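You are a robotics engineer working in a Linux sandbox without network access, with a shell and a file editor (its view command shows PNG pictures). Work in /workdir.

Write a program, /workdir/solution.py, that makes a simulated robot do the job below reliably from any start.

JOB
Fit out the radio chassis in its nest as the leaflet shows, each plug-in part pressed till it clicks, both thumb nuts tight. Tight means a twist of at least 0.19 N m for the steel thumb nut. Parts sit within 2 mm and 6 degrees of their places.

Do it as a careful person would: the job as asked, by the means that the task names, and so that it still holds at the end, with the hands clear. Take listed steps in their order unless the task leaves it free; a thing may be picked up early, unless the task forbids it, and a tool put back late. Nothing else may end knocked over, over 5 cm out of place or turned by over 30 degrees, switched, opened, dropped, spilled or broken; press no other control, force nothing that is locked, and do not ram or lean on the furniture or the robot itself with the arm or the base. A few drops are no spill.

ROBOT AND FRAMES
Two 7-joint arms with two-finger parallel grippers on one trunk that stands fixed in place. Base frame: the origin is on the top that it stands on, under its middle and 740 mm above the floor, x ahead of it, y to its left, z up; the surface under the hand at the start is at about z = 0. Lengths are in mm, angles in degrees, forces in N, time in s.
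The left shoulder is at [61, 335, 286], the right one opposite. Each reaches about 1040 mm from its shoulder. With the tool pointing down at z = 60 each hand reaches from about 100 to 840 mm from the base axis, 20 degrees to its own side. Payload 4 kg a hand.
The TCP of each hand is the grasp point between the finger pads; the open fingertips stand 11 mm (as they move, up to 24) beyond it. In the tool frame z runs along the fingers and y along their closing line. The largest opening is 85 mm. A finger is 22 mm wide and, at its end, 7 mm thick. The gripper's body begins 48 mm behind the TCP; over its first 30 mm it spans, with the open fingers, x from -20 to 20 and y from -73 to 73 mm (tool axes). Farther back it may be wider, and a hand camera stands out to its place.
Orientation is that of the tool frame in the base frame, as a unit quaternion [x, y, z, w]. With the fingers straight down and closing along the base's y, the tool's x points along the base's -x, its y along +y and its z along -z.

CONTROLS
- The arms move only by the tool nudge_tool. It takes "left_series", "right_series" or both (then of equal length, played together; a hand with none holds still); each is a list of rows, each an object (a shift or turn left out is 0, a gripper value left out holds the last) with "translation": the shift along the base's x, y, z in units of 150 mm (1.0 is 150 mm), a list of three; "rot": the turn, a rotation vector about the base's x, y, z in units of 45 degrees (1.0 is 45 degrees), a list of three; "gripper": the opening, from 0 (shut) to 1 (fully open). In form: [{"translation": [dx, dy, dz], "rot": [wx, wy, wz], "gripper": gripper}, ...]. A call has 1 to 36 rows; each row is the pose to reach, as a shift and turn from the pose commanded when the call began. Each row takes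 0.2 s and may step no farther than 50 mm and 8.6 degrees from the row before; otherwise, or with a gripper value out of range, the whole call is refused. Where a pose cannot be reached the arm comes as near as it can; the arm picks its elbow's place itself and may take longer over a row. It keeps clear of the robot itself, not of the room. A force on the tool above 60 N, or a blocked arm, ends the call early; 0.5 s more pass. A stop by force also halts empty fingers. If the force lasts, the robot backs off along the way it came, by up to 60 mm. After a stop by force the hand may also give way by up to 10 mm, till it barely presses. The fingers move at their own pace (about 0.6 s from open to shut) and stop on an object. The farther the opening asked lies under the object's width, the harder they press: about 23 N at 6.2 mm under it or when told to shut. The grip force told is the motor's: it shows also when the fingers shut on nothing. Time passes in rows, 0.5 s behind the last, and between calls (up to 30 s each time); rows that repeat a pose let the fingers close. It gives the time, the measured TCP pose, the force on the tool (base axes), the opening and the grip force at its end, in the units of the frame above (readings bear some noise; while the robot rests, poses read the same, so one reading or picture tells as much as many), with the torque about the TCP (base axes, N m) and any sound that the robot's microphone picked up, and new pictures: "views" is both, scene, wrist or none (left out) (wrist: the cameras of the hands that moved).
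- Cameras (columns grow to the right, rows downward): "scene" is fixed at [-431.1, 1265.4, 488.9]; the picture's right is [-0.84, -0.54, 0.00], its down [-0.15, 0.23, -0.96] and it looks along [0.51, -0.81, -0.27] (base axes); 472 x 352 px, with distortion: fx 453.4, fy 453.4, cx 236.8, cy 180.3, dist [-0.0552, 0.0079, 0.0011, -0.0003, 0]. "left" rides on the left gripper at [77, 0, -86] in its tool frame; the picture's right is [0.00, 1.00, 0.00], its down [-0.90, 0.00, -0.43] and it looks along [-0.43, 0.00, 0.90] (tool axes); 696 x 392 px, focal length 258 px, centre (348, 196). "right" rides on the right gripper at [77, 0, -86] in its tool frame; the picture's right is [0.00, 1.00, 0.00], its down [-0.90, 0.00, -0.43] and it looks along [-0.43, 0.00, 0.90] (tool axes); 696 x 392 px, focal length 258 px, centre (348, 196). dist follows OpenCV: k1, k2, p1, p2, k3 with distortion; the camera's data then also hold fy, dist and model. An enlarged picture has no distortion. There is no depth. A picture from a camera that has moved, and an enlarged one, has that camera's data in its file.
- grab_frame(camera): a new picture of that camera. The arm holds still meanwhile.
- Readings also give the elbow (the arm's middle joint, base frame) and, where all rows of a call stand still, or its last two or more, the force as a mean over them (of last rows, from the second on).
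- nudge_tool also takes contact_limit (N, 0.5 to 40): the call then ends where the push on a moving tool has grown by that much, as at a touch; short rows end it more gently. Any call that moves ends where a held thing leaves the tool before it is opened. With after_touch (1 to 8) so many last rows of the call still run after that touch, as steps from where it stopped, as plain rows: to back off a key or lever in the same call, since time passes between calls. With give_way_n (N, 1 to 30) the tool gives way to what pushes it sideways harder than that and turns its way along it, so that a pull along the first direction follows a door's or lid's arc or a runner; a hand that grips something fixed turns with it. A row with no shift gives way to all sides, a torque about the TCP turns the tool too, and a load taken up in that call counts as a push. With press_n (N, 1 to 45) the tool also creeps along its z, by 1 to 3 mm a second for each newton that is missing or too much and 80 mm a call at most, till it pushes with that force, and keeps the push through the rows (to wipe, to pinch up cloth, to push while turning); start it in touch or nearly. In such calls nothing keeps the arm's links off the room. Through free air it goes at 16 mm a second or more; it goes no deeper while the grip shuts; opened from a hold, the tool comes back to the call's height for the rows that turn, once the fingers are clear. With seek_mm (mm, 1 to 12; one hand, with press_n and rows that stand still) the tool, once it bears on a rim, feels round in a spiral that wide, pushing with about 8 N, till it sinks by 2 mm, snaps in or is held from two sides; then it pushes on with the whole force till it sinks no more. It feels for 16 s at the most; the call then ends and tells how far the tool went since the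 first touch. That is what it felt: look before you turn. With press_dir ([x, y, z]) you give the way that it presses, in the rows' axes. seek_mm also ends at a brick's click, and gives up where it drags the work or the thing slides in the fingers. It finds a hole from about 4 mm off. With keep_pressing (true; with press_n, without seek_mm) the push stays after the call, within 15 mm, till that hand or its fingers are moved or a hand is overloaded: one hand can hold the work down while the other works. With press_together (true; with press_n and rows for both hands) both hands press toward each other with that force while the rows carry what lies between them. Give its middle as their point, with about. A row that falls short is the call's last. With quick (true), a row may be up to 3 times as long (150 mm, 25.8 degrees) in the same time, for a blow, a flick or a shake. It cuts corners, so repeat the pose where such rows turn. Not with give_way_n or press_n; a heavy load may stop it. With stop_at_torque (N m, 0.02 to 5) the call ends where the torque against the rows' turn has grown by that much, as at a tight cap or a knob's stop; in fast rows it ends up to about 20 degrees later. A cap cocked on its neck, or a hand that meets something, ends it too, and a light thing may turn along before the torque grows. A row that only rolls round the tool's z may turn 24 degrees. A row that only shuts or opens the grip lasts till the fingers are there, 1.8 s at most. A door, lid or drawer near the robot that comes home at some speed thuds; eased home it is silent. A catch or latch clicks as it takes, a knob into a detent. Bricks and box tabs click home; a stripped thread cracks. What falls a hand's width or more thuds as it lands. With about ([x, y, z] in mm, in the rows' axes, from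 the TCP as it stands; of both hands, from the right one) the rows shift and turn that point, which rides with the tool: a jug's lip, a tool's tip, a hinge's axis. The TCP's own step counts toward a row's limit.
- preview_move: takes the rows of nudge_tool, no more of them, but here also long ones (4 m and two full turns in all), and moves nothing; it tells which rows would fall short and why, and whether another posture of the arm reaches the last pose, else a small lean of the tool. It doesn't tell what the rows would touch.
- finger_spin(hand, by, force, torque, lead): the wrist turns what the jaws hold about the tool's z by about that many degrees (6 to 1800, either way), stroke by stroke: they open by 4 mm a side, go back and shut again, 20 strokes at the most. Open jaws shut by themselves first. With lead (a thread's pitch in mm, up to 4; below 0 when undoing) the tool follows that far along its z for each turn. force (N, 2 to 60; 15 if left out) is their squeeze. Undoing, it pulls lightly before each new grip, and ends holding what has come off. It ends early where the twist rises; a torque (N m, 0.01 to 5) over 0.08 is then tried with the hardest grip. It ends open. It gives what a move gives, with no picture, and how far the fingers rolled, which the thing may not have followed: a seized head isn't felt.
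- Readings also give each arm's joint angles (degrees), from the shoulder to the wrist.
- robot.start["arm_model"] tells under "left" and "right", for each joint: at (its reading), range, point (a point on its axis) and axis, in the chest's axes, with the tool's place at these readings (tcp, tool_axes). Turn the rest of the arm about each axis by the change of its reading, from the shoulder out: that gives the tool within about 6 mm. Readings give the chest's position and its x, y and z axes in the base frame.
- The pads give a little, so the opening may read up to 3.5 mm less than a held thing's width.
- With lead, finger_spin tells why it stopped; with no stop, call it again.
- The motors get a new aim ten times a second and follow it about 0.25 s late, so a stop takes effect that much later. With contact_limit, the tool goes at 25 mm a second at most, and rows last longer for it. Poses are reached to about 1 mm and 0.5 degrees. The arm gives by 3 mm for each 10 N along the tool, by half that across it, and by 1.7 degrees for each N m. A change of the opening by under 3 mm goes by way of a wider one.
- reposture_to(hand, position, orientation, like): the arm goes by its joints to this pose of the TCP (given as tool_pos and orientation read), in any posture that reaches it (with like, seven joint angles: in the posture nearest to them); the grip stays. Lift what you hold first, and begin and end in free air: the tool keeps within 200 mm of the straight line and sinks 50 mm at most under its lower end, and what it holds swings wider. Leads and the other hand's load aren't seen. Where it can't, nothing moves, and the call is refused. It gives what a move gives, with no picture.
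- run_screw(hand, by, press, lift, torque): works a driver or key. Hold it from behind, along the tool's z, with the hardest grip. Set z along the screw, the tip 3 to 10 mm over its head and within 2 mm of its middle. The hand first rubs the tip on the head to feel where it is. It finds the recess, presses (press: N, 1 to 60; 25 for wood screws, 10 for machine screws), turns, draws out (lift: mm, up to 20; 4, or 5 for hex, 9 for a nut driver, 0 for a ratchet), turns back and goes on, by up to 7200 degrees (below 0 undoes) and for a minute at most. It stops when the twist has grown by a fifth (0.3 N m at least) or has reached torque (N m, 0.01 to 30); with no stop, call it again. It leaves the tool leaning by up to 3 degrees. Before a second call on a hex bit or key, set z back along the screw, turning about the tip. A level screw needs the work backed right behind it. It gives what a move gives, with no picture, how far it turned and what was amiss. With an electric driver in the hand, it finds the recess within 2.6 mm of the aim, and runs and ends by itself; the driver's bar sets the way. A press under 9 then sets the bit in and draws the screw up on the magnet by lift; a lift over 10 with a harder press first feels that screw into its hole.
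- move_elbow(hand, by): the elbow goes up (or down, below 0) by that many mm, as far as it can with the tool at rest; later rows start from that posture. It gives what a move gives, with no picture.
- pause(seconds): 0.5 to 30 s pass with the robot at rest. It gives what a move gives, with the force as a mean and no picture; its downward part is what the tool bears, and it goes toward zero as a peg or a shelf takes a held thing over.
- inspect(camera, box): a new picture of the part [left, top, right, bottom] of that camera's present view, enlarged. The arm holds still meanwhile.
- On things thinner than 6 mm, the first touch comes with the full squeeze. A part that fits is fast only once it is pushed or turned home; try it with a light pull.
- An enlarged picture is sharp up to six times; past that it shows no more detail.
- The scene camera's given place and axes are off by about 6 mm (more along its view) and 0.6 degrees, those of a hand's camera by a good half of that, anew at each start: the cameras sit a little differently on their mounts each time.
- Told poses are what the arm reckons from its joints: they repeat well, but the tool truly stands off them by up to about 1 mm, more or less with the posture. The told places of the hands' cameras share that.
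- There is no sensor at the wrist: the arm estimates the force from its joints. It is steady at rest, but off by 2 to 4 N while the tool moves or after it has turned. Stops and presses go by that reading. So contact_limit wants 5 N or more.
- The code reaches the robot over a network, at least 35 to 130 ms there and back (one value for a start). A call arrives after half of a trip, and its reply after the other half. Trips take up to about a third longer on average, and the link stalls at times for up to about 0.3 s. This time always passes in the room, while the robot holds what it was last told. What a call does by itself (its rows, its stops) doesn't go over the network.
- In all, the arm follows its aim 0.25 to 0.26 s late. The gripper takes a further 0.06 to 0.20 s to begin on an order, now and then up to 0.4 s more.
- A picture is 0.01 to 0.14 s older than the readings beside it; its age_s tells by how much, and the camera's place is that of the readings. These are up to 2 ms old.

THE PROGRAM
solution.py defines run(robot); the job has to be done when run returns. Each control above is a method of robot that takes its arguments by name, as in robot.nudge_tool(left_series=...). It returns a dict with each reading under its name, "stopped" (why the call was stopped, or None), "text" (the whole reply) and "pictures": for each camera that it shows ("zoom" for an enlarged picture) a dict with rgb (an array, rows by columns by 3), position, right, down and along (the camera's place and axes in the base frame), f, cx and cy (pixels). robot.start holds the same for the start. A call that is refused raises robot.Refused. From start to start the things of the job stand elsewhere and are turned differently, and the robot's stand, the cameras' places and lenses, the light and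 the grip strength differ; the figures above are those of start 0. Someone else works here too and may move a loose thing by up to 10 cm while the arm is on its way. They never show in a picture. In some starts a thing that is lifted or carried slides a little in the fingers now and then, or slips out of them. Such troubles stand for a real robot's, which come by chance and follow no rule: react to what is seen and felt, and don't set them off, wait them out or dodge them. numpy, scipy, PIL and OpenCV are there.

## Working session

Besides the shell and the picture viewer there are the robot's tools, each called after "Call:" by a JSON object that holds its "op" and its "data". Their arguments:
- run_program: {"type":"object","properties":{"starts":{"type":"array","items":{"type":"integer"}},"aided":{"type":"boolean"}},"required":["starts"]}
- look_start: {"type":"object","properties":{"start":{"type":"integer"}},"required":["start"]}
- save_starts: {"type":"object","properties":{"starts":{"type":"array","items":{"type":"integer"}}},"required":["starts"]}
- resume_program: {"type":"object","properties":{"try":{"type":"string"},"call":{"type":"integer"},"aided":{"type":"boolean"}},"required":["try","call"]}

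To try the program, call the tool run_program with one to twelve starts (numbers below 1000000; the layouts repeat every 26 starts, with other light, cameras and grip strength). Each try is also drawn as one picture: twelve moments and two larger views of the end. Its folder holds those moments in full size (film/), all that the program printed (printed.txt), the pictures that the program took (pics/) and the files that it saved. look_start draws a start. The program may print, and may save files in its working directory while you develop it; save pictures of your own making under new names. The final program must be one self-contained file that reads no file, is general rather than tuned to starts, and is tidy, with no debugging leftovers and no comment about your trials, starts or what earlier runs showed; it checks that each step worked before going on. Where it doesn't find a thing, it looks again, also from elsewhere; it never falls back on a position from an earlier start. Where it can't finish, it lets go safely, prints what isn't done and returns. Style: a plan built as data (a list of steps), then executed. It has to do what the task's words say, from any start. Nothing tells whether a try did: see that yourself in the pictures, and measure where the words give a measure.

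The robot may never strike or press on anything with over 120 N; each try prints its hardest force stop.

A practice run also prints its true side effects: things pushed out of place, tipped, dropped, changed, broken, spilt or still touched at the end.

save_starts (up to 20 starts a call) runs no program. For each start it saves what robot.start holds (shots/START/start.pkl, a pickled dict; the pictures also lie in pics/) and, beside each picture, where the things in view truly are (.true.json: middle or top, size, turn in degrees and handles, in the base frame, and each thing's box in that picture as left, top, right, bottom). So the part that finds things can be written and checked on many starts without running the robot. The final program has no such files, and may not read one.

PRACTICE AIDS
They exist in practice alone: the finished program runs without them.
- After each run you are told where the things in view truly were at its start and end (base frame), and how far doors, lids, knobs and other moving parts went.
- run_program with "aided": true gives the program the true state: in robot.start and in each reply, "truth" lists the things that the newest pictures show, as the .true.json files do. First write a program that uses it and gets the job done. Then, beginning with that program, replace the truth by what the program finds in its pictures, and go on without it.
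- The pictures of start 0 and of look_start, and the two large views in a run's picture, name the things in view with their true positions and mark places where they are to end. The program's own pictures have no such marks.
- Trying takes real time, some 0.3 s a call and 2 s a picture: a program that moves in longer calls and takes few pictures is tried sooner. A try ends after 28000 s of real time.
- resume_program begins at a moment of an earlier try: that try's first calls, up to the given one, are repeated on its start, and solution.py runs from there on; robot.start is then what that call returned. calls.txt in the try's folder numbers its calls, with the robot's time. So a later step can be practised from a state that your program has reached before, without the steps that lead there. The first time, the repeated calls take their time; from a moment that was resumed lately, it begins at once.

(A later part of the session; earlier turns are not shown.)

Call:
{"op": "run_program", "data": {"starts": [208,209,210,211,212,213,214,215,216,217,218,219]}}

```text
start 208: the program ran to its end; ended at 1388 s after 500 calls; force stops 0; side effects: none; picture: runs/033_start208/film.png
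truly, at the start (base frame, mm): green main board middle [275.0, 349.0, 24.0], turned -14.0 degrees; white spacer middle [429.0, 195.0, 16.0], turned 52.0 degrees; white spacer middle [427.0, 317.0, 16.0], turned -9.0 degrees; hold-down bridge middle [365.0, -30.0, 8.0], turned 12.0 degrees; brown power connector middle [482.0, 457.0, 12.0], turned 123.0 degrees; grey speaker connector middle [577.0, 477.0, 12.0], turned 27.0 degrees; yellow phone connector middle [325.0, 542.0, 12.0], turned -85.0 degrees; silver tuner middle [163.0, 17.0, 15.0], turned 127.0 degrees; blue wireless module middle [280.0, 36.0, 15.0], turned -54.0 degrees; orange relay middle [175.0, -109.0, 11.0], turned 96.0 degrees; orange relay middle [499.0, -301.0, 11.0], turned -111.0 degrees; red blade fuse middle [481.0, -195.0, 10.0], turned 114.0 degrees; steel thumb nut middle [442.0, 89.0, 9.0], turned -176.0 degrees; steel thumb nut middle [485.0, -72.0, 9.0], turned -1.0 degrees; leaflet middle [610.0, 206.0, 133.0], turned -94.0 degrees
truly, at the end (base frame, mm): green main board middle [292.0, 159.0, 32.0], turned -90.0 degrees; white spacer middle [292.0, 232.0, 37.0], turned 52.0 degrees; white spacer middle [291.0, 88.0, 37.0], turned -69.0 degrees; hold-down bridge middle [291.0, 160.0, 61.0], turned 90.0 degrees; brown power connector middle [342.0, 206.0, 34.0], turned 90.0 degrees; grey speaker connector middle [342.0, 158.0, 34.0], turned -90.0 degrees; yellow phone connector middle [342.0, 114.0, 34.0], turned -90.0 degrees; silver tuner middle [292.0, 193.0, 37.0], turned 90.0 degrees; blue wireless module middle [292.0, 122.0, 37.0], turned -90.0 degrees; black heat sink middle [245.0, 215.0, 35.0], turned 91.0 degrees; gold shield can middle [245.0, 173.0, 30.0],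 turned 91.0 degrees; orange relay middle [245.0, 119.0, 33.0], turned 91.0 degrees; orange relay middle [245.0, 143.0, 33.0], turned 0.0 degrees; red blade fuse middle [236.0, 92.0, 31.0], turned 90.0 degrees; green blade fuse middle [262.0, 92.0, 31.0], turned 90.0 degrees; steel thumb nut middle [292.0, 232.0, 66.0], turned -175.0 degrees
All parts are fitted and both thumb nuts are tight.
robot time 1388.0 real 1703 cpu 68 MB 204

start 209: the program ran to its end; ended at 1290 s after 487 calls; force stops 0; side effects: none; picture: runs/033_start209/film.png
truly, at the start (base frame, mm): green main board middle [292.0, 382.0, 24.0], turned -90.0 degrees; white spacer middle [398.0, 206.0, 16.0], turned -45.0 degrees; white spacer middle [142.0, 314.0, 16.0], turned 118.0 degrees; hold-down bridge middle [355.0, -6.0, 8.0], turned 57.0 degrees; brown power connector middle [438.0, 514.0, 12.0], turned 165.0 degrees; yellow phone connector middle [316.0, 543.0, 12.0], turned -50.0 degrees; silver tuner middle [400.0, -349.0, 15.0], turned 82.0 degrees; blue wireless module middle [547.0, -40.0, 15.0], turned 112.0 degrees; black heat sink middle [526.0, -181.0, 13.0], turned 53.0 degrees; gold shield can middle [456.0, -59.0, 8.0], turned -85.0 degrees; orange relay middle [253.0, -148.0, 11.0], turned 19.0 degrees; orange relay middle [385.0, -256.0, 11.0], turned -78.0 degrees; red blade fuse middle [184.0, 11.0, 10.0], turned 52.0 degrees; green blade fuse middle [247.0, -86.0, 10.0], turned 30.0 degrees; steel thumb nut middle [150.0, -333.0, 9.0], turned -136.0 degrees; steel thumb nut middle [393.0, -170.0, 9.0], turned -5.0 degrees
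truly, at the end (base frame, mm): green main board middle [291.0, 160.0, 32.0], turned -90.0 degrees; white spacer middle [292.0, 88.0, 37.0], turned 115.0 degrees; hold-down bridge middle [292.0, 160.0, 61.0], turned 89.0 degrees; brown power connector middle [342.0, 206.0, 34.0], turned 90.0 degrees; grey speaker connector middle [341.0, 158.0, 34.0], turned 90.0 degrees; yellow phone connector middle [341.0, 114.0, 34.0], turned -90.0 degrees; silver tuner middle [292.0, 194.0, 37.0], turned 90.0 degrees; blue wireless module middle [291.0, 124.0, 37.0], turned 90.0 degrees; black heat sink middle [245.0, 217.0, 35.0], turned -90.0 degrees; gold shield can middle [244.0, 175.0, 30.0], turned -90.0 degrees; orange relay middle [244.0, 121.0, 33.0], turned 0.0 degrees; orange relay middle [244.0, 145.0, 33.0], turned -1.0 degrees; red blade fuse middle [235.0, 94.0, 31.0], turned 90.0 degrees; green blade fuse middle [261.0, 93.0, 31.0], turned 90.0 degrees; steel thumb nut middle [292.0, 88.0, 66.0], turned 162.0 degrees; steel thumb nut middle [292.0, 232.0, 66.0], turned 22.0 degrees
All parts are fitted and both thumb nuts are tight.
robot time 1290.2 real 1591 cpu 69 MB 213

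start 210: the program ran to its end; ended at 1561 s after 598 calls; force stops 0; side effects: none; picture: runs/033_start210/film.png
truly, at the start (base frame, mm): green main board middle [292.0, 382.0, 24.0], turned -90.0 degrees; white spacer middle [366.0, 507.0, 16.0], turned -83.0 degrees; white spacer middle [248.0, 523.0, 16.0], turned 107.0 degrees; hold-down bridge middle [389.0, -57.0, 8.0], turned -3.0 degrees; brown power connector middle [184.0, 479.0, 12.0], turned 9.0 degrees; grey speaker connector middle [145.0, 567.0, 12.0], turned 116.0 degrees; yellow phone connector middle [400.0, 470.0, 12.0], turned 179.0 degrees; silver tuner middle [161.0, 117.0, 15.0], turned -145.0 degrees; blue wireless module middle [318.0, -152.0, 15.0], turned -135.0 degrees; black heat sink middle [518.0, -115.0, 13.0], turned -134.0 degrees; orange relay middle [391.0, -261.0, 11.0], turned -89.0 degrees; orange relay middle [216.0, -100.0, 11.0], turned -1.0 degrees; red blade fuse middle [442.0, 57.0, 10.0], turned 165.0 degrees; green blade fuse middle [471.0, -331.0, 10.0], turned -62.0 degrees; steel thumb nut middle [430.0, 150.0, 9.0], turned -73.0 degrees; leaflet middle [606.0, 189.0, 133.0], turned -96.0 degrees
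truly, at the end (base frame, mm): green main board middle [292.0, 159.0, 32.0], turned -90.0 degrees; white spacer middle [292.0, 232.0, 37.0], turned -71.0 degrees; white spacer middle [292.0, 88.0, 37.0], turned 51.0 degrees; hold-down bridge middle [292.0, 161.0, 61.0], turned 90.0 degrees; brown power connector middle [342.0, 205.0, 34.0], turned -90.0 degrees; grey speaker connector middle [342.0, 157.0, 34.0], turned -90.0 degrees; yellow phone connector middle [342.0, 113.0, 34.0], turned 90.0 degrees; silver tuner middle [292.0, 193.0, 37.0], turned -90.0 degrees; blue wireless module middle [292.0, 122.0, 37.0], turned -90.0 degrees; black heat sink middle [245.0, 215.0, 35.0], turned -90.0 degrees; gold shield can middle [245.0, 173.0, 30.0], turned 90.0 degrees; orange relay middle [245.0, 143.0, 33.0], turned -90.0 degrees; orange relay middle [245.0, 119.0, 33.0], turned 1.0 degrees; red blade fuse middle [236.0, 92.0, 31.0], turned 90.0 degrees; green blade fuse middle [262.0, 92.0, 31.0], turned -90.0 degrees; steel thumb nut middle [292.0, 232.0, 66.0], turned -99.0 degrees
All parts are fitted and both thumb nuts are tight.
robot time 1560.5 real 1904 cpu 105 MB 258

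start 211: the program ran to its end; ended at 1222 s after 451 calls; force stops 0; side effects: none; picture: runs/033_start211/film.png
truly, at the start (base frame, mm): green main board middle [292.0, 354.0, 24.0], turned 170.0 degrees; white spacer middle [481.0, 475.0, 16.0], turned 169.0 degrees; hold-down bridge middle [288.0, -385.0, 8.0], turned -168.0 degrees; brown power connector middle [99.0, 443.0, 12.0], turned -93.0 degrees; grey speaker connector middle [243.0, 570.0, 12.0], turned 74.0 degrees; yellow phone connector middle [157.0, 341.0, 12.0], turned -3.0 degrees; silver tuner middle [411.0, -6.0, 15.0], turned 92.0 degrees; blue wireless module middle [325.0, -201.0, 15.0], turned -123.0 degrees; black heat sink middle [371.0, -136.0, 13.0], turned -140.0 degrees; gold shield can middle [372.0, 90.0, 8.0], turned 33.0 degrees; orange relay middle [263.0, -92.0, 11.0], turned -174.0 degrees; red blade fuse middle [225.0, -109.0, 10.0], turned -5.0 degrees; steel thumb nut middle [296.0, -135.0, 9.0], turned 127.0 degrees; leaflet middle [558.0, 179.0, 133.0], turned -86.0 degrees
truly, at the end (base frame, mm): green main board middle [242.0, 109.0, 32.0], turned -90.0 degrees; white spacer middle [242.0, 37.0, 37.0], turned 140.0 degrees; white spacer middle [242.0, 181.0, 37.0], turned 79.0 degrees; hold-down bridge middle [242.0, 109.0, 61.0], turned -90.0 degrees; brown power connector middle [292.0, 156.0, 34.0], turned 91.0 degrees; grey speaker connector middle [292.0, 108.0, 34.0], turned -89.0 degrees; yellow phone connector middle [292.0, 64.0, 34.0], turned -89.0 degrees; silver tuner middle [242.0, 143.0, 37.0], turned 90.0 degrees; blue wireless module middle [242.0, 72.0, 37.0], turned -90.0 degrees; orange relay middle [195.0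, 93.0, 33.0], turned -180.0 degrees; orange relay middle [195.0, 69.0, 33.0], turned 0.0 degrees; red blade fuse middle [186.0, 42.0, 31.0], turned -90.0 degrees; green blade fuse middle [212.0, 42.0, 31.0], turned 90.0 degrees; steel thumb nut middle [242.0, 38.0, 66.0], turned 60.0 degrees; steel thumb nut middle [242.0, 182.0, 66.0], turned 155.0 degrees; leaflet middle [558.0, 179.0, 133.0], turned -86.0 degrees
All parts are fitted and both thumb nuts are tight.
robot time 1221.7 real 1562 cpu 63 MB 186

start 212: the program ran to its end; ended at 1526 s after 566 calls; force stops 0; side effects: none; picture: runs/033_start212/film.png
truly, at the start (base frame, mm): green main board middle [222.0, 71.0, 24.0], turned 93.0 degrees; white spacer middle [63.0, 200.0, 16.0], turned 66.0 degrees; white spacer middle [327.0, 102.0, 16.0], turned 164.0 degrees; hold-down bridge middle [341.0, -87.0, 8.0], turned -95.0 degrees; brown power connector middle [70.0, 108.0, 12.0], turned -120.0 degrees; grey speaker connector middle [231.0, 391.0, 12.0], turned 152.0 degrees; yellow phone connector middle [73.0, 254.0, 12.0], turned -69.0 degrees; silver tuner middle [338.0, -211.0, 15.0], turned -120.0 degrees; blue wireless module middle [150.0, -505.0, 15.0], turned 94.0 degrees; black heat sink middle [344.0, -448.0, 13.0], turned 138.0 degrees; gold shield can middle [287.0, -308.0, 8.0], turned -32.0 degrees; orange relay middle [-39.0, -257.0, 11.0], turned 12.0 degrees; orange relay middle [211.0, -293.0, 11.0], turned 82.0 degrees; steel thumb nut middle [220.0, -341.0, 9.0], turned -41.0 degrees; steel thumb nut middle [402.0, -426.0, 9.0], turned -123.0 degrees; leaflet middle [504.0, -142.0, 133.0], turned -94.0 degrees
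truly, at the end (base frame, mm): green main board middle [192.0, -140.0, 32.0], turned -90.0 degrees; white spacer middle [192.0, -212.0, 37.0], turned 156.0 degrees; white spacer middle [192.0, -68.0, 37.0], turned 164.0 degrees; hold-down bridge middle [192.0, -140.0, 61.0], turned -90.0 degrees; brown power connector middle [242.0, -94.0, 34.0], turned -90.0 degrees; grey speaker connector middle [242.0, -142.0, 34.0], turned 90.0 degrees; yellow phone connector middle [242.0, -186.0, 34.0], turned -90.0 degrees; silver tuner middle [192.0, -106.0, 37.0], turned -90.0 degrees; blue wireless module middle [192.0, -177.0, 37.0], turned -90.0 degrees; black heat sink middle [145.0, -85.0, 35.0], turned -90.0 degrees; gold shield can middle [145.0, -127.0, 30.0], turned -90.0 degrees; orange relay middle [145.0, -181.0, 33.0], turned -90.0 degrees; orange relay middle [145.0, -157.0, 33.0], turned 0.0 degrees; red blade fuse middle [136.0, -208.0, 31.0], turned -90.0 degrees; green blade fuse middle [162.0, -208.0, 31.0], turned 90.0 degrees; steel thumb nut middle [192.0, -68.0, 66.0], turned -70.0 degrees
All parts are fitted and both thumb nuts are tight.
robot time 1526.3 real 1817 cpu 86 MB 228

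start 213: the program ran to its end; ended at 1287 s after 453 calls; force stops 0; side effects: none; picture: runs/033_start213/film.png
truly, at the start (base frame, mm): green main board middle [242.0, 332.0, 24.0], turned -90.0 degrees; white spacer middle [384.0, 474.0, 16.0], turned -126.0 degrees; white spacer middle [-15.0, 391.0, 16.0], turned 105.0 degrees; hold-down bridge middle [298.0, -162.0, 8.0], turned 100.0 degrees; brown power connector middle [268.0, 480.0, 12.0], turned -158.0 degrees; grey speaker connector middle [380.0, 130.0, 12.0], turned 156.0 degrees; yellow phone connector middle [367.0, 363.0, 12.0], turned 169.0 degrees; silver tuner middle [300.0, -332.0, 15.0], turned -94.0 degrees; blue wireless module middle [62.0, 98.0, 15.0], turned 58.0 degrees; black heat sink middle [482.0, -193.0, 13.0], turned 105.0 degrees; gold shield can middle [153.0, -412.0, 8.0], turned -136.0 degrees; orange relay middle [127.0, -287.0, 11.0], turned 153.0 degrees; orange relay middle [226.0, -169.0, 11.0], turned -17.0 degrees; red blade fuse middle [237.0, -81.0, 10.0], turned -180.0 degrees; green blade fuse middle [163.0, -75.0, 10.0], turned -166.0 degrees; steel thumb nut middle [36.0, -101.0, 9.0], turned -56.0 degrees
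truly, at the end (base frame, mm): green main board middle [242.0, 111.0, 32.0], turned -90.0 degrees; white spacer middle [242.0, 182.0, 37.0], turned 173.0 degrees; white spacer middle [242.0, 38.0, 37.0], turned -88.0 degrees; hold-down bridge middle [242.0, 110.0, 61.0], turned 90.0 degrees; brown power connector middle [292.0, 156.0, 34.0], turned 89.0 degrees; grey speaker connector middle [292.0, 108.0, 34.0], turned 90.0 degrees; yellow phone connector middle [292.0, 64.0, 34.0], turned 89.0 degrees; silver tuner middle [242.0, 145.0, 37.0], turned -90.0 degrees; blue wireless module middle [242.0, 74.0, 37.0], turned 90.0 degrees; black heat sink middle [195.0, 167.0, 35.0], turned -90.0 degrees; gold shield can middle [195.0, 125.0, 30.0], turned 90.0 degrees; orange relay middle [195.0, 71.0, 33.0], turned -1.0 degrees; orange relay middle [195.0, 95.0, 33.0], turned -1.0 degrees; red blade fuse middle [186.0, 44.0, 31.0], turned -91.0 degrees; green blade fuse middle [212.0, 43.0, 31.0], turned -90.0 degrees; steel thumb nut middle [242.0, 38.0, 66.0], turned -55.0 degrees
All parts are fitted and both thumb nuts are tight.
robot time 1286.9 real 1642 cpu 65 MB 206

start 214: the program ran to its end; ended at 1710 s after 701 calls; force stops 0; side effects: none; picture: runs/033_start214/film.png
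truly, at the start (base frame, mm): green main board middle [362.0, 646.0, 12.0], turned -129.0 degrees; white spacer middle [145.0, 242.0, 16.0], turned -143.0 degrees; white spacer middle [440.0, 471.0, 16.0], turned -136.0 degrees; hold-down bridge middle [211.0, -338.0, 8.0], turned -19.0 degrees; brown power connector middle [165.0, 587.0, 12.0], turned -142.0 degrees; grey speaker connector middle [428.0, 346.0, 12.0], turned 108.0 degrees; yellow phone connector middle [508.0, 423.0, 12.0], turned 81.0 degrees; silver tuner middle [325.0, -160.0, 15.0], turned -170.0 degrees; black heat sink middle [427.0, 101.0, 13.0], turned 113.0 degrees; gold shield can middle [446.0, 242.0, 8.0], turned -50.0 degrees; orange relay middle [238.0, -8.0, 11.0], turned -130.0 degrees; orange relay middle [390.0, -128.0, 11.0], turned -151.0 degrees; red blade fuse middle [334.0, 3.0, 10.0], turned 146.0 degrees; steel thumb nut middle [381.0, -50.0, 9.0], turned -121.0 degrees; steel thumb nut middle [190.0, 20.0, 9.0], turned 168.0 degrees; leaflet middle [613.0, 169.0, 133.0], turned -95.0 degrees
truly, at the end (base frame, mm): green main board middle [291.0, 161.0, 32.0], turned -90.0 degrees; white spacer middle [291.0, 88.0, 37.0], turned -145.0 degrees; white spacer middle [292.0, 232.0, 37.0], turned 162.0 degrees; hold-down bridge middle [292.0, 159.0, 61.0], turned 90.0 degrees; brown power connector middle [341.0, 207.0, 34.0], turned 90.0 degrees; grey speaker connector middle [341.0, 159.0, 34.0], turned 90.0 degrees; yellow phone connector middle [341.0, 115.0, 34.0], turned 90.0 degrees; silver tuner middle [291.0, 195.0, 37.0], turned -91.0 degrees; blue wireless module middle [291.0, 124.0, 37.0], turned 90.0 degrees; black heat sink middle [244.0, 217.0, 35.0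], turned 89.0 degrees; gold shield can middle [244.0, 175.0, 30.0], turned -90.0 degrees; orange relay middle [244.0, 145.0, 33.0], turned -90.0 degrees; orange relay middle [244.0, 121.0, 33.0], turned -91.0 degrees; red blade fuse middle [235.0, 94.0, 31.0], turned 90.0 degrees; green blade fuse middle [261.0, 94.0, 31.0], turned 90.0 degrees; steel thumb nut middle [292.0, 88.0, 66.0], turned -23.0 degrees
All parts are fitted and both thumb nuts are tight.
robot time 1710.0 real 2003 cpu 116 MB 254

start 215: the program ran to its end; ended at 1003 s after 592 calls; force stops 0; side effects: none; picture: runs/033_start215/film.png
truly, at the start (base frame, mm): green main board middle [364.0, 358.0, 22.0], turned -7.0 degrees; white spacer middle [445.0, 462.0, 16.0], turned -33.0 degrees; white spacer middle [392.0, 643.0, 16.0], turned -116.0 degrees; hold-down bridge middle [358.0, 14.0, 8.0], turned 4.0 degrees; brown power connector middle [200.0, 554.0, 12.0], turned -69.0 degrees; grey speaker connector middle [132.0, 488.0, 12.0], turned 153.0 degrees; yellow phone connector middle [161.0, 345.0, 12.0], turned -160.0 degrees; silver tuner middle [451.0, -320.0, 15.0], turned -43.0 degrees; blue wireless module middle [328.0, -335.0, 15.0], turned 37.0 degrees; black heat sink middle [433.0, -128.0, 13.0], turned -78.0 degrees; gold shield can middle [342.0, -101.0, 8.0], turned -34.0 degrees; orange relay middle [462.0, -47.0, 11.0], turned 12.0 degrees; orange relay middle [384.0, -275.0, 11.0], turned 50.0 degrees; red blade fuse middle [121.0, -86.0, 10.0], turned 47.0 degrees; green blade fuse middle [288.0, -194.0, 10.0], turned 114.0 degrees; steel thumb nut middle [191.0, -50.0, 9.0], turned 22.0 degrees
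truly, at the end (base frame, mm): green main board middle [292.0, 160.0, 32.0], turned -90.0 degrees; white spacer middle [292.0, 232.0, 38.0], turned -70.0 degrees; white spacer middle [292.0, 88.0, 38.0], turned 155.0 degrees; hold-down bridge middle [292.0, 160.0, 61.0], turned 90.0 degrees; brown power connector middle [341.0, 206.0, 34.0], turned -90.0 degrees; grey speaker connector middle [342.0, 158.0, 34.0], turned -90.0 degrees; yellow phone connector middle [342.0, 114.0, 34.0], turned 90.0 degrees; silver tuner middle [292.0, 194.0, 37.0], turned 90.0 degrees; blue wireless module middle [292.0, 123.0, 37.0], turned 90.0 degrees; black heat sink middle [244.0, 216.0, 35.0], turned -90.0 degrees; gold shield can middle [245.0, 174.0, 30.0], turned -89.0 degrees; orange relay middle [245.0, 144.0, 33.0], turned 90.0 degrees; orange relay middle [245.0, 120.0, 33.0], turned 90.0 degrees; red blade fuse middle [236.0, 93.0, 31.0], turned 90.0 degrees; green blade fuse middle [262.0, 93.0, 31.0], turned 90.0 degrees; steel thumb nut middle [270.0, 231.0, 31.0], turned 175.0 degrees
Stopped: the thumb nut does not go down. Not done: first thumb nut tight; second thumb nut tight
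robot time 1003.3 real 1336 cpu 64 MB 211

start 216: the program ran to its end; ended at 1378 s after 508 calls; force stops 0; side effects: none; picture: runs/033_start216/film.png
truly, at the start (base frame, mm): green main board middle [201.0, 486.0, 19.0], turned 0.0 degrees; white spacer middle [409.0, 516.0, 16.0], turned 146.0 degrees; white spacer middle [415.0, 309.0, 16.0], turned 144.0 degrees; hold-down bridge middle [351.0, -171.0, 8.0], turned 99.0 degrees; brown power connector middle [218.0, 690.0, 12.0], turned -161.0 degrees; grey speaker connector middle [464.0, 305.0, 12.0], turned 33.0 degrees; yellow phone connector middle [473.0, 468.0, 12.0], turned -46.0 degrees; silver tuner middle [201.0, -280.0, 15.0], turned 84.0 degrees; blue wireless module middle [268.0, -347.0, 15.0], turned -176.0 degrees; black heat sink middle [432.0, -154.0, 13.0], turned 141.0 degrees; gold shield can middle [382.0, -32.0, 8.0], turned 125.0 degrees; orange relay middle [385.0, 12.0, 11.0], turned -130.0 degrees; red blade fuse middle [103.0, 14.0, 10.0], turned -92.0 degrees; green blade fuse middle [523.0, -234.0, 10.0], turned -160.0 degrees; steel thumb nut middle [139.0, -186.0, 9.0], turned -103.0 degrees; steel thumb nut middle [427.0, 40.0, 9.0], turned 89.0 degrees
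truly, at the end (base frame, mm): green main board middle [292.0, 160.0, 32.0], turned -90.0 degrees; white spacer middle [292.0, 87.0, 37.0], turned 57.0 degrees; white spacer middle [292.0, 232.0, 37.0], turned 113.0 degrees; hold-down bridge middle [292.0, 160.0, 61.0], turned 89.0 degrees; brown power connector middle [342.0, 206.0, 34.0], turned 91.0 degrees; grey speaker connector middle [342.0, 158.0, 34.0], turned 91.0 degrees; yellow phone connector middle [342.0, 114.0, 34.0], turned -89.0 degrees; silver tuner middle [292.0, 194.0, 37.0], turned 90.0 degrees; blue wireless module middle [292.0, 123.0, 37.0], turned -89.0 degrees; black heat sink middle [245.0, 215.0, 35.0], turned -89.0 degrees; gold shield can middle [245.0, 173.0, 30.0], turned -90.0 degrees; orange relay middle [245.0, 143.0, 33.0], turned -89.0 degrees; orange relay middle [245.0, 119.0, 33.0], turned -89.0 degrees; red blade fuse middle [236.0, 92.0, 31.0], turned -89.0 degrees; green blade fuse middle [262.0, 92.0, 31.0], turned -89.0 degrees; steel thumb nut middle [292.0, 88.0, 66.0], turned -75.0 degrees
All parts are fitted and both thumb nuts are tight.
robot time 1377.5 real 1732 cpu 74 MB 218

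start 217: the program ran to its end; ended at 2013 s after 806 calls; force stops 0; side effects: none; picture: runs/033_start217/film.png
truly, at the start (base frame, mm): green main board middle [206.0, 48.0, 23.0], turned 2.0 degrees; hold-down bridge middle [225.0, -294.0, 8.0], turned -150.0 degrees; brown power connector middle [343.0, 294.0, 12.0], turned 95.0 degrees; grey speaker connector middle [273.0, 158.0, 12.0], turned -108.0 degrees; silver tuner middle [16.0, -195.0, 15.0], turned -70.0 degrees; blue wireless module middle [216.0, -386.0, 15.0], turned -68.0 degrees; black heat sink middle [325.0, -550.0, 13.0], turned -90.0 degrees; gold shield can middle [144.0, -407.0, 8.0], turned -17.0 degrees; orange relay middle [324.0, -217.0, 11.0], turned 25.0 degrees; orange relay middle [335.0, -275.0, 11.0], turned 35.0 degrees; red blade fuse middle [268.0, -402.0, 10.0], turned -99.0 degrees; steel thumb nut middle [454.0, -482.0, 9.0], turned -62.0 degrees; steel thumb nut middle [201.0, -497.0, 9.0], turned -63.0 degrees; leaflet middle [490.0, -181.0, 133.0], turned -97.0 degrees
truly, at the end (base frame, mm): green main board middle [192.0, -140.0, 32.0], turned -90.0 degrees; white spacer middle [192.0, -213.0, 37.0], turned 28.0 degrees; white spacer middle [192.0, -68.0, 37.0], turned 25.0 degrees; hold-down bridge middle [193.0, -141.0, 61.0], turned 90.0 degrees; brown power connector middle [242.0, -94.0, 34.0], turned 91.0 degrees; grey speaker connector middle [242.0, -142.0, 34.0], turned -89.0 degrees; yellow phone connector middle [242.0, -186.0, 34.0], turned -89.0 degrees; silver tuner middle [192.0, -106.0, 37.0], turned 90.0 degrees; blue wireless module middle [192.0, -177.0, 37.0], turned -90.0 degrees; black heat sink middle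 [145.0, -85.0, 35.0], turned -89.0 degrees; gold shield can middle [145.0, -127.0, 30.0], turned -90.0 degrees; orange relay middle [145.0, -157.0, 33.0], turned 0.0 degrees; orange relay middle [145.0, -181.0, 33.0], turned 1.0 degrees; green blade fuse middle [162.0, -208.0, 31.0], turned 90.0 degrees; steel thumb nut middle [192.0, -68.0, 66.0], turned -91.0 degrees; steel thumb nut middle [192.0, -212.0, 66.0], turned -3.0 degrees
All parts are fitted and both thumb nuts are tight.
robot time 2013.4 real 2384 cpu 178 MB 547

start 218: the program ran to its end; ended at 1620 s after 555 calls; force stops 0; side effects: none; picture: runs/033_start218/film.png
truly, at the start (base frame, mm): green main board middle [192.0, 232.0, 24.0], turned -90.0 degrees; white spacer middle [337.0, 109.0, 16.0], turned 178.0 degrees; white spacer middle [343.0, 315.0, 16.0], turned -72.0 degrees; hold-down bridge middle [269.0, -248.0, 8.0], turned 97.0 degrees; brown power connector middle [288.0, 255.0, 12.0], turned 93.0 degrees; grey speaker connector middle [337.0, 253.0, 12.0], turned -147.0 degrees; yellow phone connector middle [175.0, 342.0, 12.0], turned 26.0 degrees; silver tuner middle [263.0, -118.0, 15.0], turned -125.0 degrees; blue wireless module middle [489.0, -321.0, 15.0], turned -154.0 degrees; black heat sink middle [124.0, -191.0, 13.0], turned -27.0 degrees; gold shield can middle [-17.0, -409.0, 8.0], turned 162.0 degrees; orange relay middle [30.0, -252.0, 11.0], turned -122.0 degrees; orange relay middle [340.0, -210.0, 11.0], turned 142.0 degrees; red blade fuse middle [243.0, -374.0, 10.0], turned 151.0 degrees; steel thumb nut middle [216.0, -514.0, 9.0], turned 92.0 degrees; steel thumb nut middle [133.0, -252.0, 9.0], turned 133.0 degrees
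truly, at the end (base frame, mm): green main board middle [192.0, 11.0, 32.0], turned -90.0 degrees; white spacer middle [191.0, 82.0, 37.0], turned -154.0 degrees; white spacer middle [192.0, -63.0, 37.0], turned -132.0 degrees; hold-down bridge middle [192.0, 10.0, 61.0], turned 90.0 degrees; brown power connector middle [242.0, 56.0, 34.0], turned 90.0 degrees; grey speaker connector middle [242.0, 8.0, 34.0], turned -90.0 degrees; yellow phone connector middle [242.0, -36.0, 34.0], turned 90.0 degrees; silver tuner middle [192.0, 45.0, 37.0], turned -90.0 degrees; blue wireless module middle [192.0, -26.0, 37.0], turned -90.0 degrees; black heat sink middle [145.0, 67.0, 35.0], turned 90.0 degrees; gold shield can middle [145.0, 25.0, 30.0], turned 90.0 degrees; orange relay middle [145.0, -29.0, 33.0], turned 0.0 degrees; orange relay middle [145.0, -5.0, 33.0], turned 180.0 degrees; red blade fuse middle [136.0, -56.0, 31.0], turned -90.0 degrees; green blade fuse middle [162.0, -56.0, 31.0], turned 90.0 degrees; steel thumb nut middle [192.0, -62.0, 66.0], turned 54.0 degrees
All parts are fitted and both thumb nuts are tight.
robot time 1620.3 real 2082 cpu 90 MB 220

start 219: the program ran to its end; ended at 1253 s after 459 calls; force stops 0; side effects: none; picture: runs/033_start219/film.png
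truly, at the start (base frame, mm): green main board middle [162.0, 530.0, 12.0], turned -177.0 degrees; white spacer middle [524.0, 359.0, 16.0], turned 18.0 degrees; white spacer middle [357.0, 626.0, 16.0], turned -7.0 degrees; hold-down bridge middle [385.0, -37.0, 8.0], turned 17.0 degrees; brown power connector middle [539.0, 520.0, 12.0], turned -118.0 degrees; grey speaker connector middle [502.0, 400.0, 12.0], turned -49.0 degrees; yellow phone connector middle [295.0, 546.0, 12.0], turned -15.0 degrees; silver tuner middle [445.0, -99.0, 15.0], turned 3.0 degrees; blue wireless module middle [369.0, -152.0, 15.0], turned 171.0 degrees; black heat sink middle [556.0, -185.0, 13.0], turned -5.0 degrees; gold shield can middle [245.0, -143.0, 8.0], turned -58.0 degrees; orange relay middle [473.0, -212.0, 11.0], turned -154.0 degrees; red blade fuse middle [401.0, -266.0, 10.0], turned -8.0 degrees; green blade fuse middle [271.0, 9.0, 10.0], turned 58.0 degrees; steel thumb nut middle [310.0, -182.0, 9.0], turned -106.0 degrees; steel thumb nut middle [159.0, -143.0, 9.0], turned 179.0 degrees
truly, at the end (base frame, mm): green main board middle [292.0, 159.0, 32.0], turned -90.0 degrees; white spacer middle [292.0, 231.0, 37.0], turned 20.0 degrees; white spacer middle [292.0, 87.0, 37.0], turned -99.0 degrees; hold-down bridge middle [293.0, 159.0, 61.0], turned 90.0 degrees; brown power connector middle [342.0, 205.0, 34.0], turned -91.0 degrees; grey speaker connector middle [342.0, 157.0, 34.0], turned -91.0 degrees; yellow phone connector middle [342.0, 113.0, 34.0], turned -91.0 degrees; silver tuner middle [292.0, 193.0, 37.0], turned -90.0 degrees; blue wireless module middle [292.0, 122.0, 37.0], turned -91.0 degrees; black heat sink middle [245.0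, 215.0, 35.0], turned 90.0 degrees; gold shield can middle [245.0, 173.0, 30.0], turned -90.0 degrees; orange relay middle [245.0, 119.0, 33.0], turned -91.0 degrees; orange relay middle [245.0, 143.0, 33.0], turned -91.0 degrees; red blade fuse middle [236.0, 92.0, 31.0], turned 90.0 degrees; green blade fuse middle [262.0, 92.0, 31.0], turned 89.0 degrees; steel thumb nut middle [292.0, 232.0, 66.0], turned -50.0 degrees
All parts are fitted and both thumb nuts are tight.
robot time 1253.3 real 1554 cpu 63 MB 211
```

```bash
cd /workdir/runs; for d in 033_*; do echo "== $d"; grep -E "TROUBLE|BUG|ASTRAY|END|PRESS|REFUSED|travel trouble" $d/log.txt | cut -c1-200; done
```

```text
== 033_start208
[101 #47]    REFUSED reposture_to [364.75095477644675, -198.00492246683854, 339.848679990457] [59.999999999999986, 46.367912377902826, 0.0, 29.98851166363133, 0.0, 103.64357595846582, -159.99999999999
[101 #47] travel trouble 50 the robot refused a move: it found no way there; nothing moved
[106 #48]    REFUSED reposture_to [364.75095477644675, -198.00492246683854, 339.848679990457] [59.999999999999986, 46.367912377902826, 0.0, 29.98851166363133, 0.0, 103.64357595846582, -159.99999999999
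[106 #48] travel trouble 100 the robot refused a move: it found no way there; nothing moved
[106 #48] travel trouble 200 there is no free way for the arm
== 033_start209
[501 #246] PRESS 12 0.5586386582623604 ['snap']
== 033_start210
[103 #45]    REFUSED reposture_to [365.4659961188823, -198.4663132565276, 340.31671608998766] [59.999999999999986, 46.367912377902826, 0.0, 29.98851166363133, 0.0, 103.64357595846582, -159.99999999999
[103 #45] travel trouble 50 the robot refused a move: it found no way there; nothing moved
[108 #46]    REFUSED reposture_to [365.4659961188823, -198.4663132565276, 340.31671608998766] [59.999999999999986, 46.367912377902826, 0.0, 29.98851166363133, 0.0, 103.64357595846582, -159.99999999999
[108 #46] travel trouble 100 the robot refused a move: it found no way there; nothing moved
[111 #47]    REFUSED reposture_to [365.4659961188823, -198.4663132565276, 340.31671608998766] [59.999999999999986, 46.367912377902826, 0.0, 29.98851166363133, 0.0, 103.64357595846582, -159.99999999999
[111 #47] travel trouble 200 the robot refused a move: it found no way there; nothing moved
[338 #169] TROUBLE the grey speaker connector was not between the fingers 
[796 #402] TROUBLE the white spacer slipped out of the fingers 
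[887 #449] TROUBLE the white spacer slipped out of the fingers 
== 033_start211
[395 #193] PRESS 12 0.5553359807402245 ['snap']
== 033_start212
[413 #191] TROUBLE the yellow phone connector was not between the fingers 
== 033_start213
== 033_start214
[670 #347]    REFUSED reposture_to [208.56862852060306, -336.04755604744213, 106.03394059471175] [77.41414877960226, 62.89367512318148, 0.0, 38.34103947603637, 0.0, 78.76528540078215, -58.137264764397
[670 #347] travel trouble 50 the robot refused a move: it found no way there; nothing moved
[673 #348]    REFUSED reposture_to [208.56862852060306, -336.04755604744213, 106.03394059471175] [77.41414877960226, 62.89367512318148, 0.0, 38.34103947603637, 0.0, 78.76528540078215, -58.137264764397
[673 #348] travel trouble 100 the robot refused a move: it found no way there; nothing moved
[675 #349]    REFUSED reposture_to [208.56862852060306, -336.04755604744213, 106.03394059471175] [77.41414877960226, 62.89367512318148, 0.0, 38.34103947603637, 0.0, 78.76528540078215, -58.137264764397
[675 #349] travel trouble 200 the robot refused a move: it found no way there; nothing moved
[675 #349] TROUBLE the robot refused a move: it found no way there; nothing moved 
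[708 #362] TROUBLE the hold-down bridge slipped out of the fingers 
[735 #378] TROUBLE the hold-down bridge is no longer where it was 
[775 #398] TROUBLE the hold-down bridge was not between the fingers 
[783 #403]    REFUSED reposture_to [364.68872114853457, -197.83533430665938, 339.99608090364944] [59.999999999999986, 46.367912377902826, 0.0, 29.98851166363133, 0.0, 103.64357595846582, -159.99999999
[783 #403] travel trouble 50 the robot refused a move: it found no way there; nothing moved
[785 #404]    REFUSED reposture_to [364.68872114853457, -197.83533430665938, 339.99608090364944] [59.999999999999986, 46.367912377902826, 0.0, 29.98851166363133, 0.0, 103.64357595846582, -159.99999999
[785 #404] travel trouble 100 the robot refused a move: it found no way there; nothing moved
[790 #405]    REFUSED reposture_to [364.68872114853457, -197.83533430665938, 339.99608090364944] [59.999999999999986, 46.367912377902826, 0.0, 29.98851166363133, 0.0, 103.64357595846582, -159.99999999
[790 #405] travel trouble 200 the robot refused a move: it found no way there; nothing moved
[818 #420] TROUBLE the hold-down bridge was not between the fingers 
[846 #433] TROUBLE the hold-down bridge is no longer where it was 
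[872 #450] TROUBLE the hold-down bridge is no longer where it was 
[918 #473] TROUBLE the hold-down bridge was not between the fingers 
[926 #478]    REFUSED reposture_to [364.65162933130716, -197.809710874115, 339.99466059685807] [59.999999999999986, 46.367912377902826, 0.0, 29.98851166363133, 0.0, 103.64357595846582, -159.9999999999
[926 #478] travel trouble 50 the robot refused a move: it found no way there; nothing moved
[928 #479]    REFUSED reposture_to [364.65162933130716, -197.809710874115, 339.99466059685807] [59.999999999999986, 46.367912377902826, 0.0, 29.98851166363133, 0.0, 103.64357595846582, -159.9999999999
[928 #479] travel trouble 100 the robot refused a move: it found no way there; nothing moved
[935 #481]    REFUSED reposture_to [364.65162933130716, -197.809710874115, 339.99466059685807] [59.999999999999986, 46.367912377902826, 0.0, 29.98851166363133, 0.0, 103.64357595846582, -159.9999999999
[935 #481] travel trouble 200 the robot refused a move: it found no way there; nothing moved
[959 #494] TROUBLE the hold-down bridge was not between the fingers 
[998 #513] TROUBLE the hold-down bridge was not between the fingers 
[1042 #533] TROUBLE the hold-down bridge was not between the fingers 
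[1120 #574] TROUBLE the steel thumb nut slipped out of the fingers 
== 033_start215
[786 #419] TROUBLE the thumb nut does not go down 
[828 #452] TROUBLE the thumb nut does not go down 
[870 #485] TROUBLE the thumb nut does not go down 
[912 #518] TROUBLE the thumb nut does not go down 
[954 #551] TROUBLE the thumb nut does not go down 
[995 #584] TROUBLE the thumb nut does not go down 
[999 #588] END Traceback (most recent call last):
== 033_start216
[383 #187]    REFUSED reposture_to [200.8176752200641, -279.2095762386656, 115.0757158070705] [76.95430500222818, 52.47584541563049, 0.0, 59.34159225905921, 0.0, 68.18256232531033, 19.067841685430892]
[383 #187] travel trouble 50 the robot refused a move: it found no way there; nothing moved
[386 #188]    REFUSED reposture_to [200.8176752200641, -279.2095762386656, 115.0757158070705] [76.95430500222818, 52.47584541563049, 0.0, 59.34159225905921, 0.0, 68.18256232531033, 19.067841685430892]
[386 #188] travel trouble 100 the robot refused a move: it found no way there; nothing moved
[389 #189]    REFUSED reposture_to [200.8176752200641, -279.2095762386656, 115.0757158070705] [76.95430500222818, 52.47584541563049, 0.0, 59.34159225905921, 0.0, 68.18256232531033, 19.067841685430892]
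[389 #189] travel trouble 200 the robot refused a move: it found no way there; nothing moved
[389 #189] TROUBLE the robot refused a move: it found no way there; nothing moved 
[393 #193]    REFUSED reposture_to [200.8176752200641, -279.2095762386656, 115.0757158070705] [76.95430500222817, 52.47584541563043, 0.0, 59.34159225905927, 0.0, 68.18256232531027, -160.9321583145691]
[393 #193] travel trouble 50 the robot refused a move: it found no way there; nothing moved
[574 #281] PRESS 12 0.7070656298952542 ['snap', 'pop', 'snap']
[679 #341] PRESS 12 -0.04568214432555351 ['snap']
== 033_start217
[165 #83] TROUBLE the green main board was not between the fingers 
[528 #255] TROUBLE the gold shield can slipped out of the fingers 
[714 #367] ASTRAY gold shield can [ 140.85 -124.52   43.5 ] 0.5964358093698151 (([ 145.16, -126.56,   37.92]), ([1., 0., 0.]), (88.97440007090884))
[826 #408]    REFUSED reposture_to [327.3414535746555, -125.62306957493098, 121.3595177137733] [64.95408997232222, 38.767984693459596, 32.67212375067942, 123.3042490500103, 73.7811018540977, -52.38844
[826 #408] travel trouble 50 the robot refused a move: it found no way there; nothing moved
[826 #408]    REFUSED reposture_to [327.3414535746557, -125.62306957493129, 181.35951771377347] [41.56324739511322, 26.07225944632117, 0.0, 120.69632877713218, 89.46956479922147, -31.944449999615358, 
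[826 #408] travel trouble 100 the robot refused a move: it found no way there; nothing moved
[826 #408]    REFUSED reposture_to [129.9670007854515, 69.40073540418275, 140.13010813078688] [75.0, 10.706653859630165, 0.0, 131.68072583947128, 0.0, 37.612620300898584, 0.0] it found no way there; n
[826 #408] travel trouble 200 the robot refused a move: it found no way there; nothing moved
[826 #408] TROUBLE the robot refused a move: it found no way there; nothing moved 
[910 #445]    REFUSED reposture_to [-30.555012239938566, 196.43026813916381, 333.21548078047584] [123.96237627813187, -28.659007094127784, 16.491229814871488, 122.63129508082953, -8.98451960638527, 77
[910 #445] travel trouble 50 the robot refused a move: it found no way there; nothing moved
[910 #445]    REFUSED reposture_to [46.5816660726451, 111.8627328655464, 435.93191404882907] [129.67872544370366, -26.06456823342082, 5.046723330651767, 104.99344659521618, 20.56318766555713, 88.69878
[910 #445] travel trouble 100 the robot refused a move: it found no way there; nothing moved
[910 #445]    REFUSED reposture_to [-32.44806250464899, 215.2564142368985, 298.3254819587018] [125.53640818977675, -32.922795123512316, 12.4325192519946, 130.48176624101725, -7.154331441632821, 71.252
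[910 #445] travel trouble 200 the robot refused a move: it found no way there; nothing moved
[910 #445] TROUBLE the robot refused a move: it found no way there; nothing moved 
[1011 #482]    REFUSED reposture_to [251.03683302826965, 139.27336158579283, 140.1416703854137] [45.0, 10.706653859630165, 0.0, 131.68072583947128, 0.0, 37.612620300898584, 0.0] it found no way there;
[1011 #482] travel trouble 50 the robot refused a move: it found no way there; nothing moved
== 033_start218
[528 #241]    REFUSED reposture_to [330.1280373563683, 19.55776535348573, 122.0766405410921] [63.71581079103018, 54.95845228415121, -0.0, 67.18763588857803, 16.592659882043506, 94.6102690440868, 22.09
[528 #241] travel trouble 50 the robot refused a move: it found no way there; nothing moved
[1533 #535] TROUBLE the thumb nut does not get tight 
== 033_start219
```

```bash
cd /workdir/runs; n=$(grep -n "STEP first thumb" 033_start215/log.txt | head -1 | cut -d: -f1); tail -n +$n 033_start215/log.txt | head -60 | cut -c1-330
```

```text
[709 #377] STEP first thumb nut tight right pitch 0 0 cost 2 final True [183.31   5.3    0.  ] [0. 0. 1.]
[712 #378]       r repos [ 70  24   0 120   0  36 -10] -> [182.2, 5.1, 107.5] w 18.0 F [2.1, 0.8, 0.0] [ 70  24   0 120   0  36 -10] 
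[713 #379]       r nudge [0 0 0] g=37 lim=None -> [182.2, 5.3, 107.6] w 37.2 F [1.2, 1.0, -0.7] 
[713 #380] hover steel thumb nut 0.8331603798306263 0.8518518518518519 [ 0.6  -0.62  0.  ] 0.0
[713 #380]    kept 060_hover
[715 #381]       r nudge [  0.57  -0.65 -53.02] g=-1 lim=None -> [183.4, 4.9, 53.9] w 37.2 F [0.9, 1.3, -0.5] 
[717 #382]       r nudge [  0.   0. -22.] g=-1 lim=7 -> [183.1, 4.5, 32.2] w 37.2 F [1.2, -2.3, -0.9] 
[719 #383]       r nudge [0 0 0] g=0 lim=None -> [183.1, 4.6, 32.2] w 24.8 F [0.7, -2.1, 0.0] 
[720 #384]       r nudge [ 0.  0. 95.] g=-1 lim=None -> [183.2, 4.4, 127.6] w 24.8 F [-0.2, -0.3, -1.0] 
[724 #385]       r repos [68 49  0 64  0 67 22] -> [291.2, 232.1, 126.8] w 24.8 F [-0.4, -2.3, -0.4] [67 49 -2 64  1 66 22] 
[725 #386]       r nudge [  0.72  -0.49 -19.07] g=-1 lim=None -> [291.5, 232.1, 108.4] w 24.8 F [-0.1, -2.4, -3.2] 
[726 #387]       r nudge [ 0.  0. -5.] g=-1 lim=None -> [291.2, 231.8, 102.8] w 24.8 F [-1.4, -0.3, 0.0] 
[727 #388]       r nudge [ 0.   0.  -4.8] g=-1 lim=6 -> [291.7, 231.9, 97.9] w 24.8 F [1.6, -0.5, -1.2] 
[728 #389]       r nudge [0. 0. 0.] g=-1 lim=7 -> [291.8, 232.0, 98.6] w 24.8 F [-0.4, -0.7, -0.3] 
[730 #390]       r nudge [ 0.  0. -7.] g=-1 lim=7 -> [292.0, 231.7, 95.7] w 24.8 F [-0.1, -1.0, 0.0] stopped in row 6 (right hand): the force on the tool changed by as much as was asked; the commanded pose now lies on the row's line, as far along as t
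[732 #391]       r nudge [ 0.   0.  -4.3] g=-1 lim=7 -> [292.0, 231.7, 95.7] w 24.8 F [-0.9, 0.4, 0.3] stopped in row 4 (right hand): the force on the tool changed by as much as was asked; the commanded pose now lies on the row's line, as far along as t
[732 #391] thread on (0, 0) 5.9 [ 0.09 -0.18]
[732 #392]       r nudge [0.  0.  0.7] g=-1 lim=8 -> [292.0, 231.7, 95.7] w 24.8 F [0.3, 1.0, -2.3] 
[755 #393]       r finge {'by': 720, 'force': 15, 'torque': 0.22, 'lead': 1.0} -> [290.3, 231.4, 97.3] w 0.0 F [1.2, 0.9, 0.6] [68 51  0 66  0 63 -7] the grip shut on nothing fingers rolled: 210.0 strokes: 2 stopped: the grip shut on nothing
[755 #393] spun [-1.53 -0.38  7.5 ] ['fingers rolled: 210.0', 'strokes: 2', 'stopped: the grip shut on nothing']
[756 #394]       r nudge [0 0 0] g=34 lim=None -> [290.3, 231.4, 97.3] w 34.0 F [1.8, 0.3, 0.6] 
[756 #395] seated steel thumb nut 5.939269865887944 0.17409147914341647 ['snap']
[756 #395]    kept 061_seated
[758 #396]       r nudge [ 1.46  0.34 -1.57] g=-1 lim=8 -> [292.0, 231.2, 95.0] w 34.0 F [-0.8, 1.4, 0.2] 
[760 #397]       r finge {'by': 720, 'force': 15, 'torque': 0.22, 'lead': 1.0} -> [292.0, 231.2, 94.9] w 0.0 F [-0.5, 0.8, 0.2] [68 51  0 66  0 63 -7] the jaws are shut, and hold nothing fingers rolled: 0.0 strokes: 0 stopped: the jaws are shut, and hold nothing
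[760 #397] spun [ 0.24 -0.54  5.11] ['fingers rolled: 0.0', 'strokes: 0', 'stopped: the jaws are shut, and hold nothing']
[762 #398]       r nudge [0 0 0] g=34 lim=None -> [292.0, 231.2, 94.9] w 34.0 F [-0.1, 1.1, 0.4] 
[762 #399] seated steel thumb nut 6.186286026417221 0.14850806875028486 ['snap']
[762 #399]    kept 062_seated
[763 #400]       r nudge [-0.23  0.52  1.08] g=-1 lim=8 -> [291.3, 232.1, 96.2] w 34.0 F [-0.1, -1.6, -1.5] 
[765 #401]       r finge {'by': 720, 'force': 15, 'torque': 0.22, 'lead': 1.0} -> [291.4, 232.1, 96.2] w 0.0 F [-0.4, -1.7, -0.8] [68 51  0 67  0 62 -7] the jaws are shut, and hold nothing fingers rolled: 0.0 strokes: 0 stopped: the jaws are shut, and hold nothing
[765 #401] spun [-0.37  0.38  6.41] ['fingers rolled: 0.0', 'strokes: 0', 'stopped: the jaws are shut, and hold nothing']
[766 #402]       r nudge [0 0 0] g=34 lim=None -> [291.4, 232.1, 96.2] w 34.0 F [-0.9, -1.7, -1.5] 
[766 #403] seated steel thumb nut 5.7244289980089675 0.17123568275728096 ['snap']
[766 #403]    kept 063_seated
[768 #404]       r nudge [ 0.38 -0.36 -0.65] g=-1 lim=8 -> [291.9, 231.1, 95.9] w 34.0 F [0.5, 1.7, 2.6] 
[770 #405]       r finge {'by': 720, 'force': 15, 'torque': 0.22, 'lead': 1.0} -> [291.9, 231.1, 95.8] w 0.0 F [1.3, 1.4, 2.5] [67 51  0 66  0 62 -7] the jaws are shut, and hold nothing fingers rolled: 0.0 strokes: 0 stopped: the jaws are shut, and hold nothing
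[770 #405] spun [ 0.12 -0.64  5.97] ['fingers rolled: 0.0', 'strokes: 0', 'stopped: the jaws are shut, and hold nothing']
[772 #406]       r nudge [0 0 0] g=34 lim=None -> [291.9, 231.1, 95.8] w 34.0 F [1.2, 1.9, 1.9] 
[772 #407] seated steel thumb nut 5.328396036838008 0.16563540898593035 ['snap']
[772 #407]    kept 064_seated
[772 #408]       r nudge [-0.15  0.7  -0.7 ] g=-1 lim=8 -> [292.2, 232.7, 94.7] w 34.0 F [-1.5, -0.7, -1.3] 
[775 #409]       r finge {'by': 720, 'force': 15, 'torque': 0.22, 'lead': 1.0} -> [292.2, 232.7, 94.7] w 0.0 F [-1.8, 0.0, -0.9] [68 51  0 66  0 62 -7] the jaws are shut, and hold nothing fingers rolled: 0.0 strokes: 0 stopped: the jaws are shut, and hold nothing
[775 #409] spun [0.45 0.9  4.93] ['fingers rolled: 0.0', 'strokes: 0', 'stopped: the jaws are shut, and hold nothing']
[776 #410]       r nudge [0 0 0] g=34 lim=None -> [292.2, 232.7, 94.7] w 34.0 F [-1.8, -1.2, -0.9] 
[776 #411] seated steel thumb nut 6.603966979610227 0.16729974510060389 ['snap']
[776 #411]    kept 065_seated
[778 #412]       r nudge [-0.33 -0.86  1.67] g=-1 lim=8 -> [292.0, 231.1, 96.8] w 34.0 F [0.9, -0.1, -1.2] 
[780 #413]       r finge {'by': 720, 'force': 15, 'torque': 0.22, 'lead': 1.0} -> [292.0, 231.1, 96.8] w 0.0 F [1.1, 0.4, -0.9] [68 51  0 66  0 63 -7] the jaws are shut, and hold nothing fingers rolled: 0.0 strokes: 0 stopped: the jaws are shut, and hold nothing
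[780 #413] spun [ 0.13 -0.74  7.03] ['fingers rolled: 0.0', 'strokes: 0', 'stopped: the jaws are shut, and hold nothing']
[781 #414]       r nudge [0 0 0] g=34 lim=None -> [292.0, 231.1, 96.8] w 34.0 F [1.3, 0.0, -0.3] 
[781 #415] seated steel thumb nut 5.1255021012158934 0.17823475817554543 ['snap']
[781 #415]    kept 066_seated
[782 #416]       r nudge [-0.12  0.66 -1.85] g=-1 lim=8 -> [291.3, 232.0, 94.6] w 34.0 F [-0.8, 0.8, 0.5] 
[785 #417]       r finge {'by': 720, 'force': 15, 'torque': 0.22, 'lead': 1.0} -> [291.2, 231.9, 94.9] w 0.0 F [0.0, 0.5, 1.3] [68 51  0 67  0 62 -7] the jaws are shut, and hold nothing fingers rolled: 0.0 strokes: 0 stopped: the jaws are shut, and hold nothing
[785 #417] spun [-0.68  0.14  5.08] ['fingers rolled: 0.0', 'strokes: 0', 'stopped: the jaws are shut, and hold nothing']
[786 #418]       r nudge [0 0 0] g=34 lim=None -> [291.2, 231.9, 94.8] w 34.0 F [-0.1, -0.4, 1.0] 
[786 #419] seated steel thumb nut -1.0846067461554938 0.1505706845614359 ['snap']
[786 #419]    kept 067_seated
[786 #419] TROUBLE the thumb nut does not go down 
```

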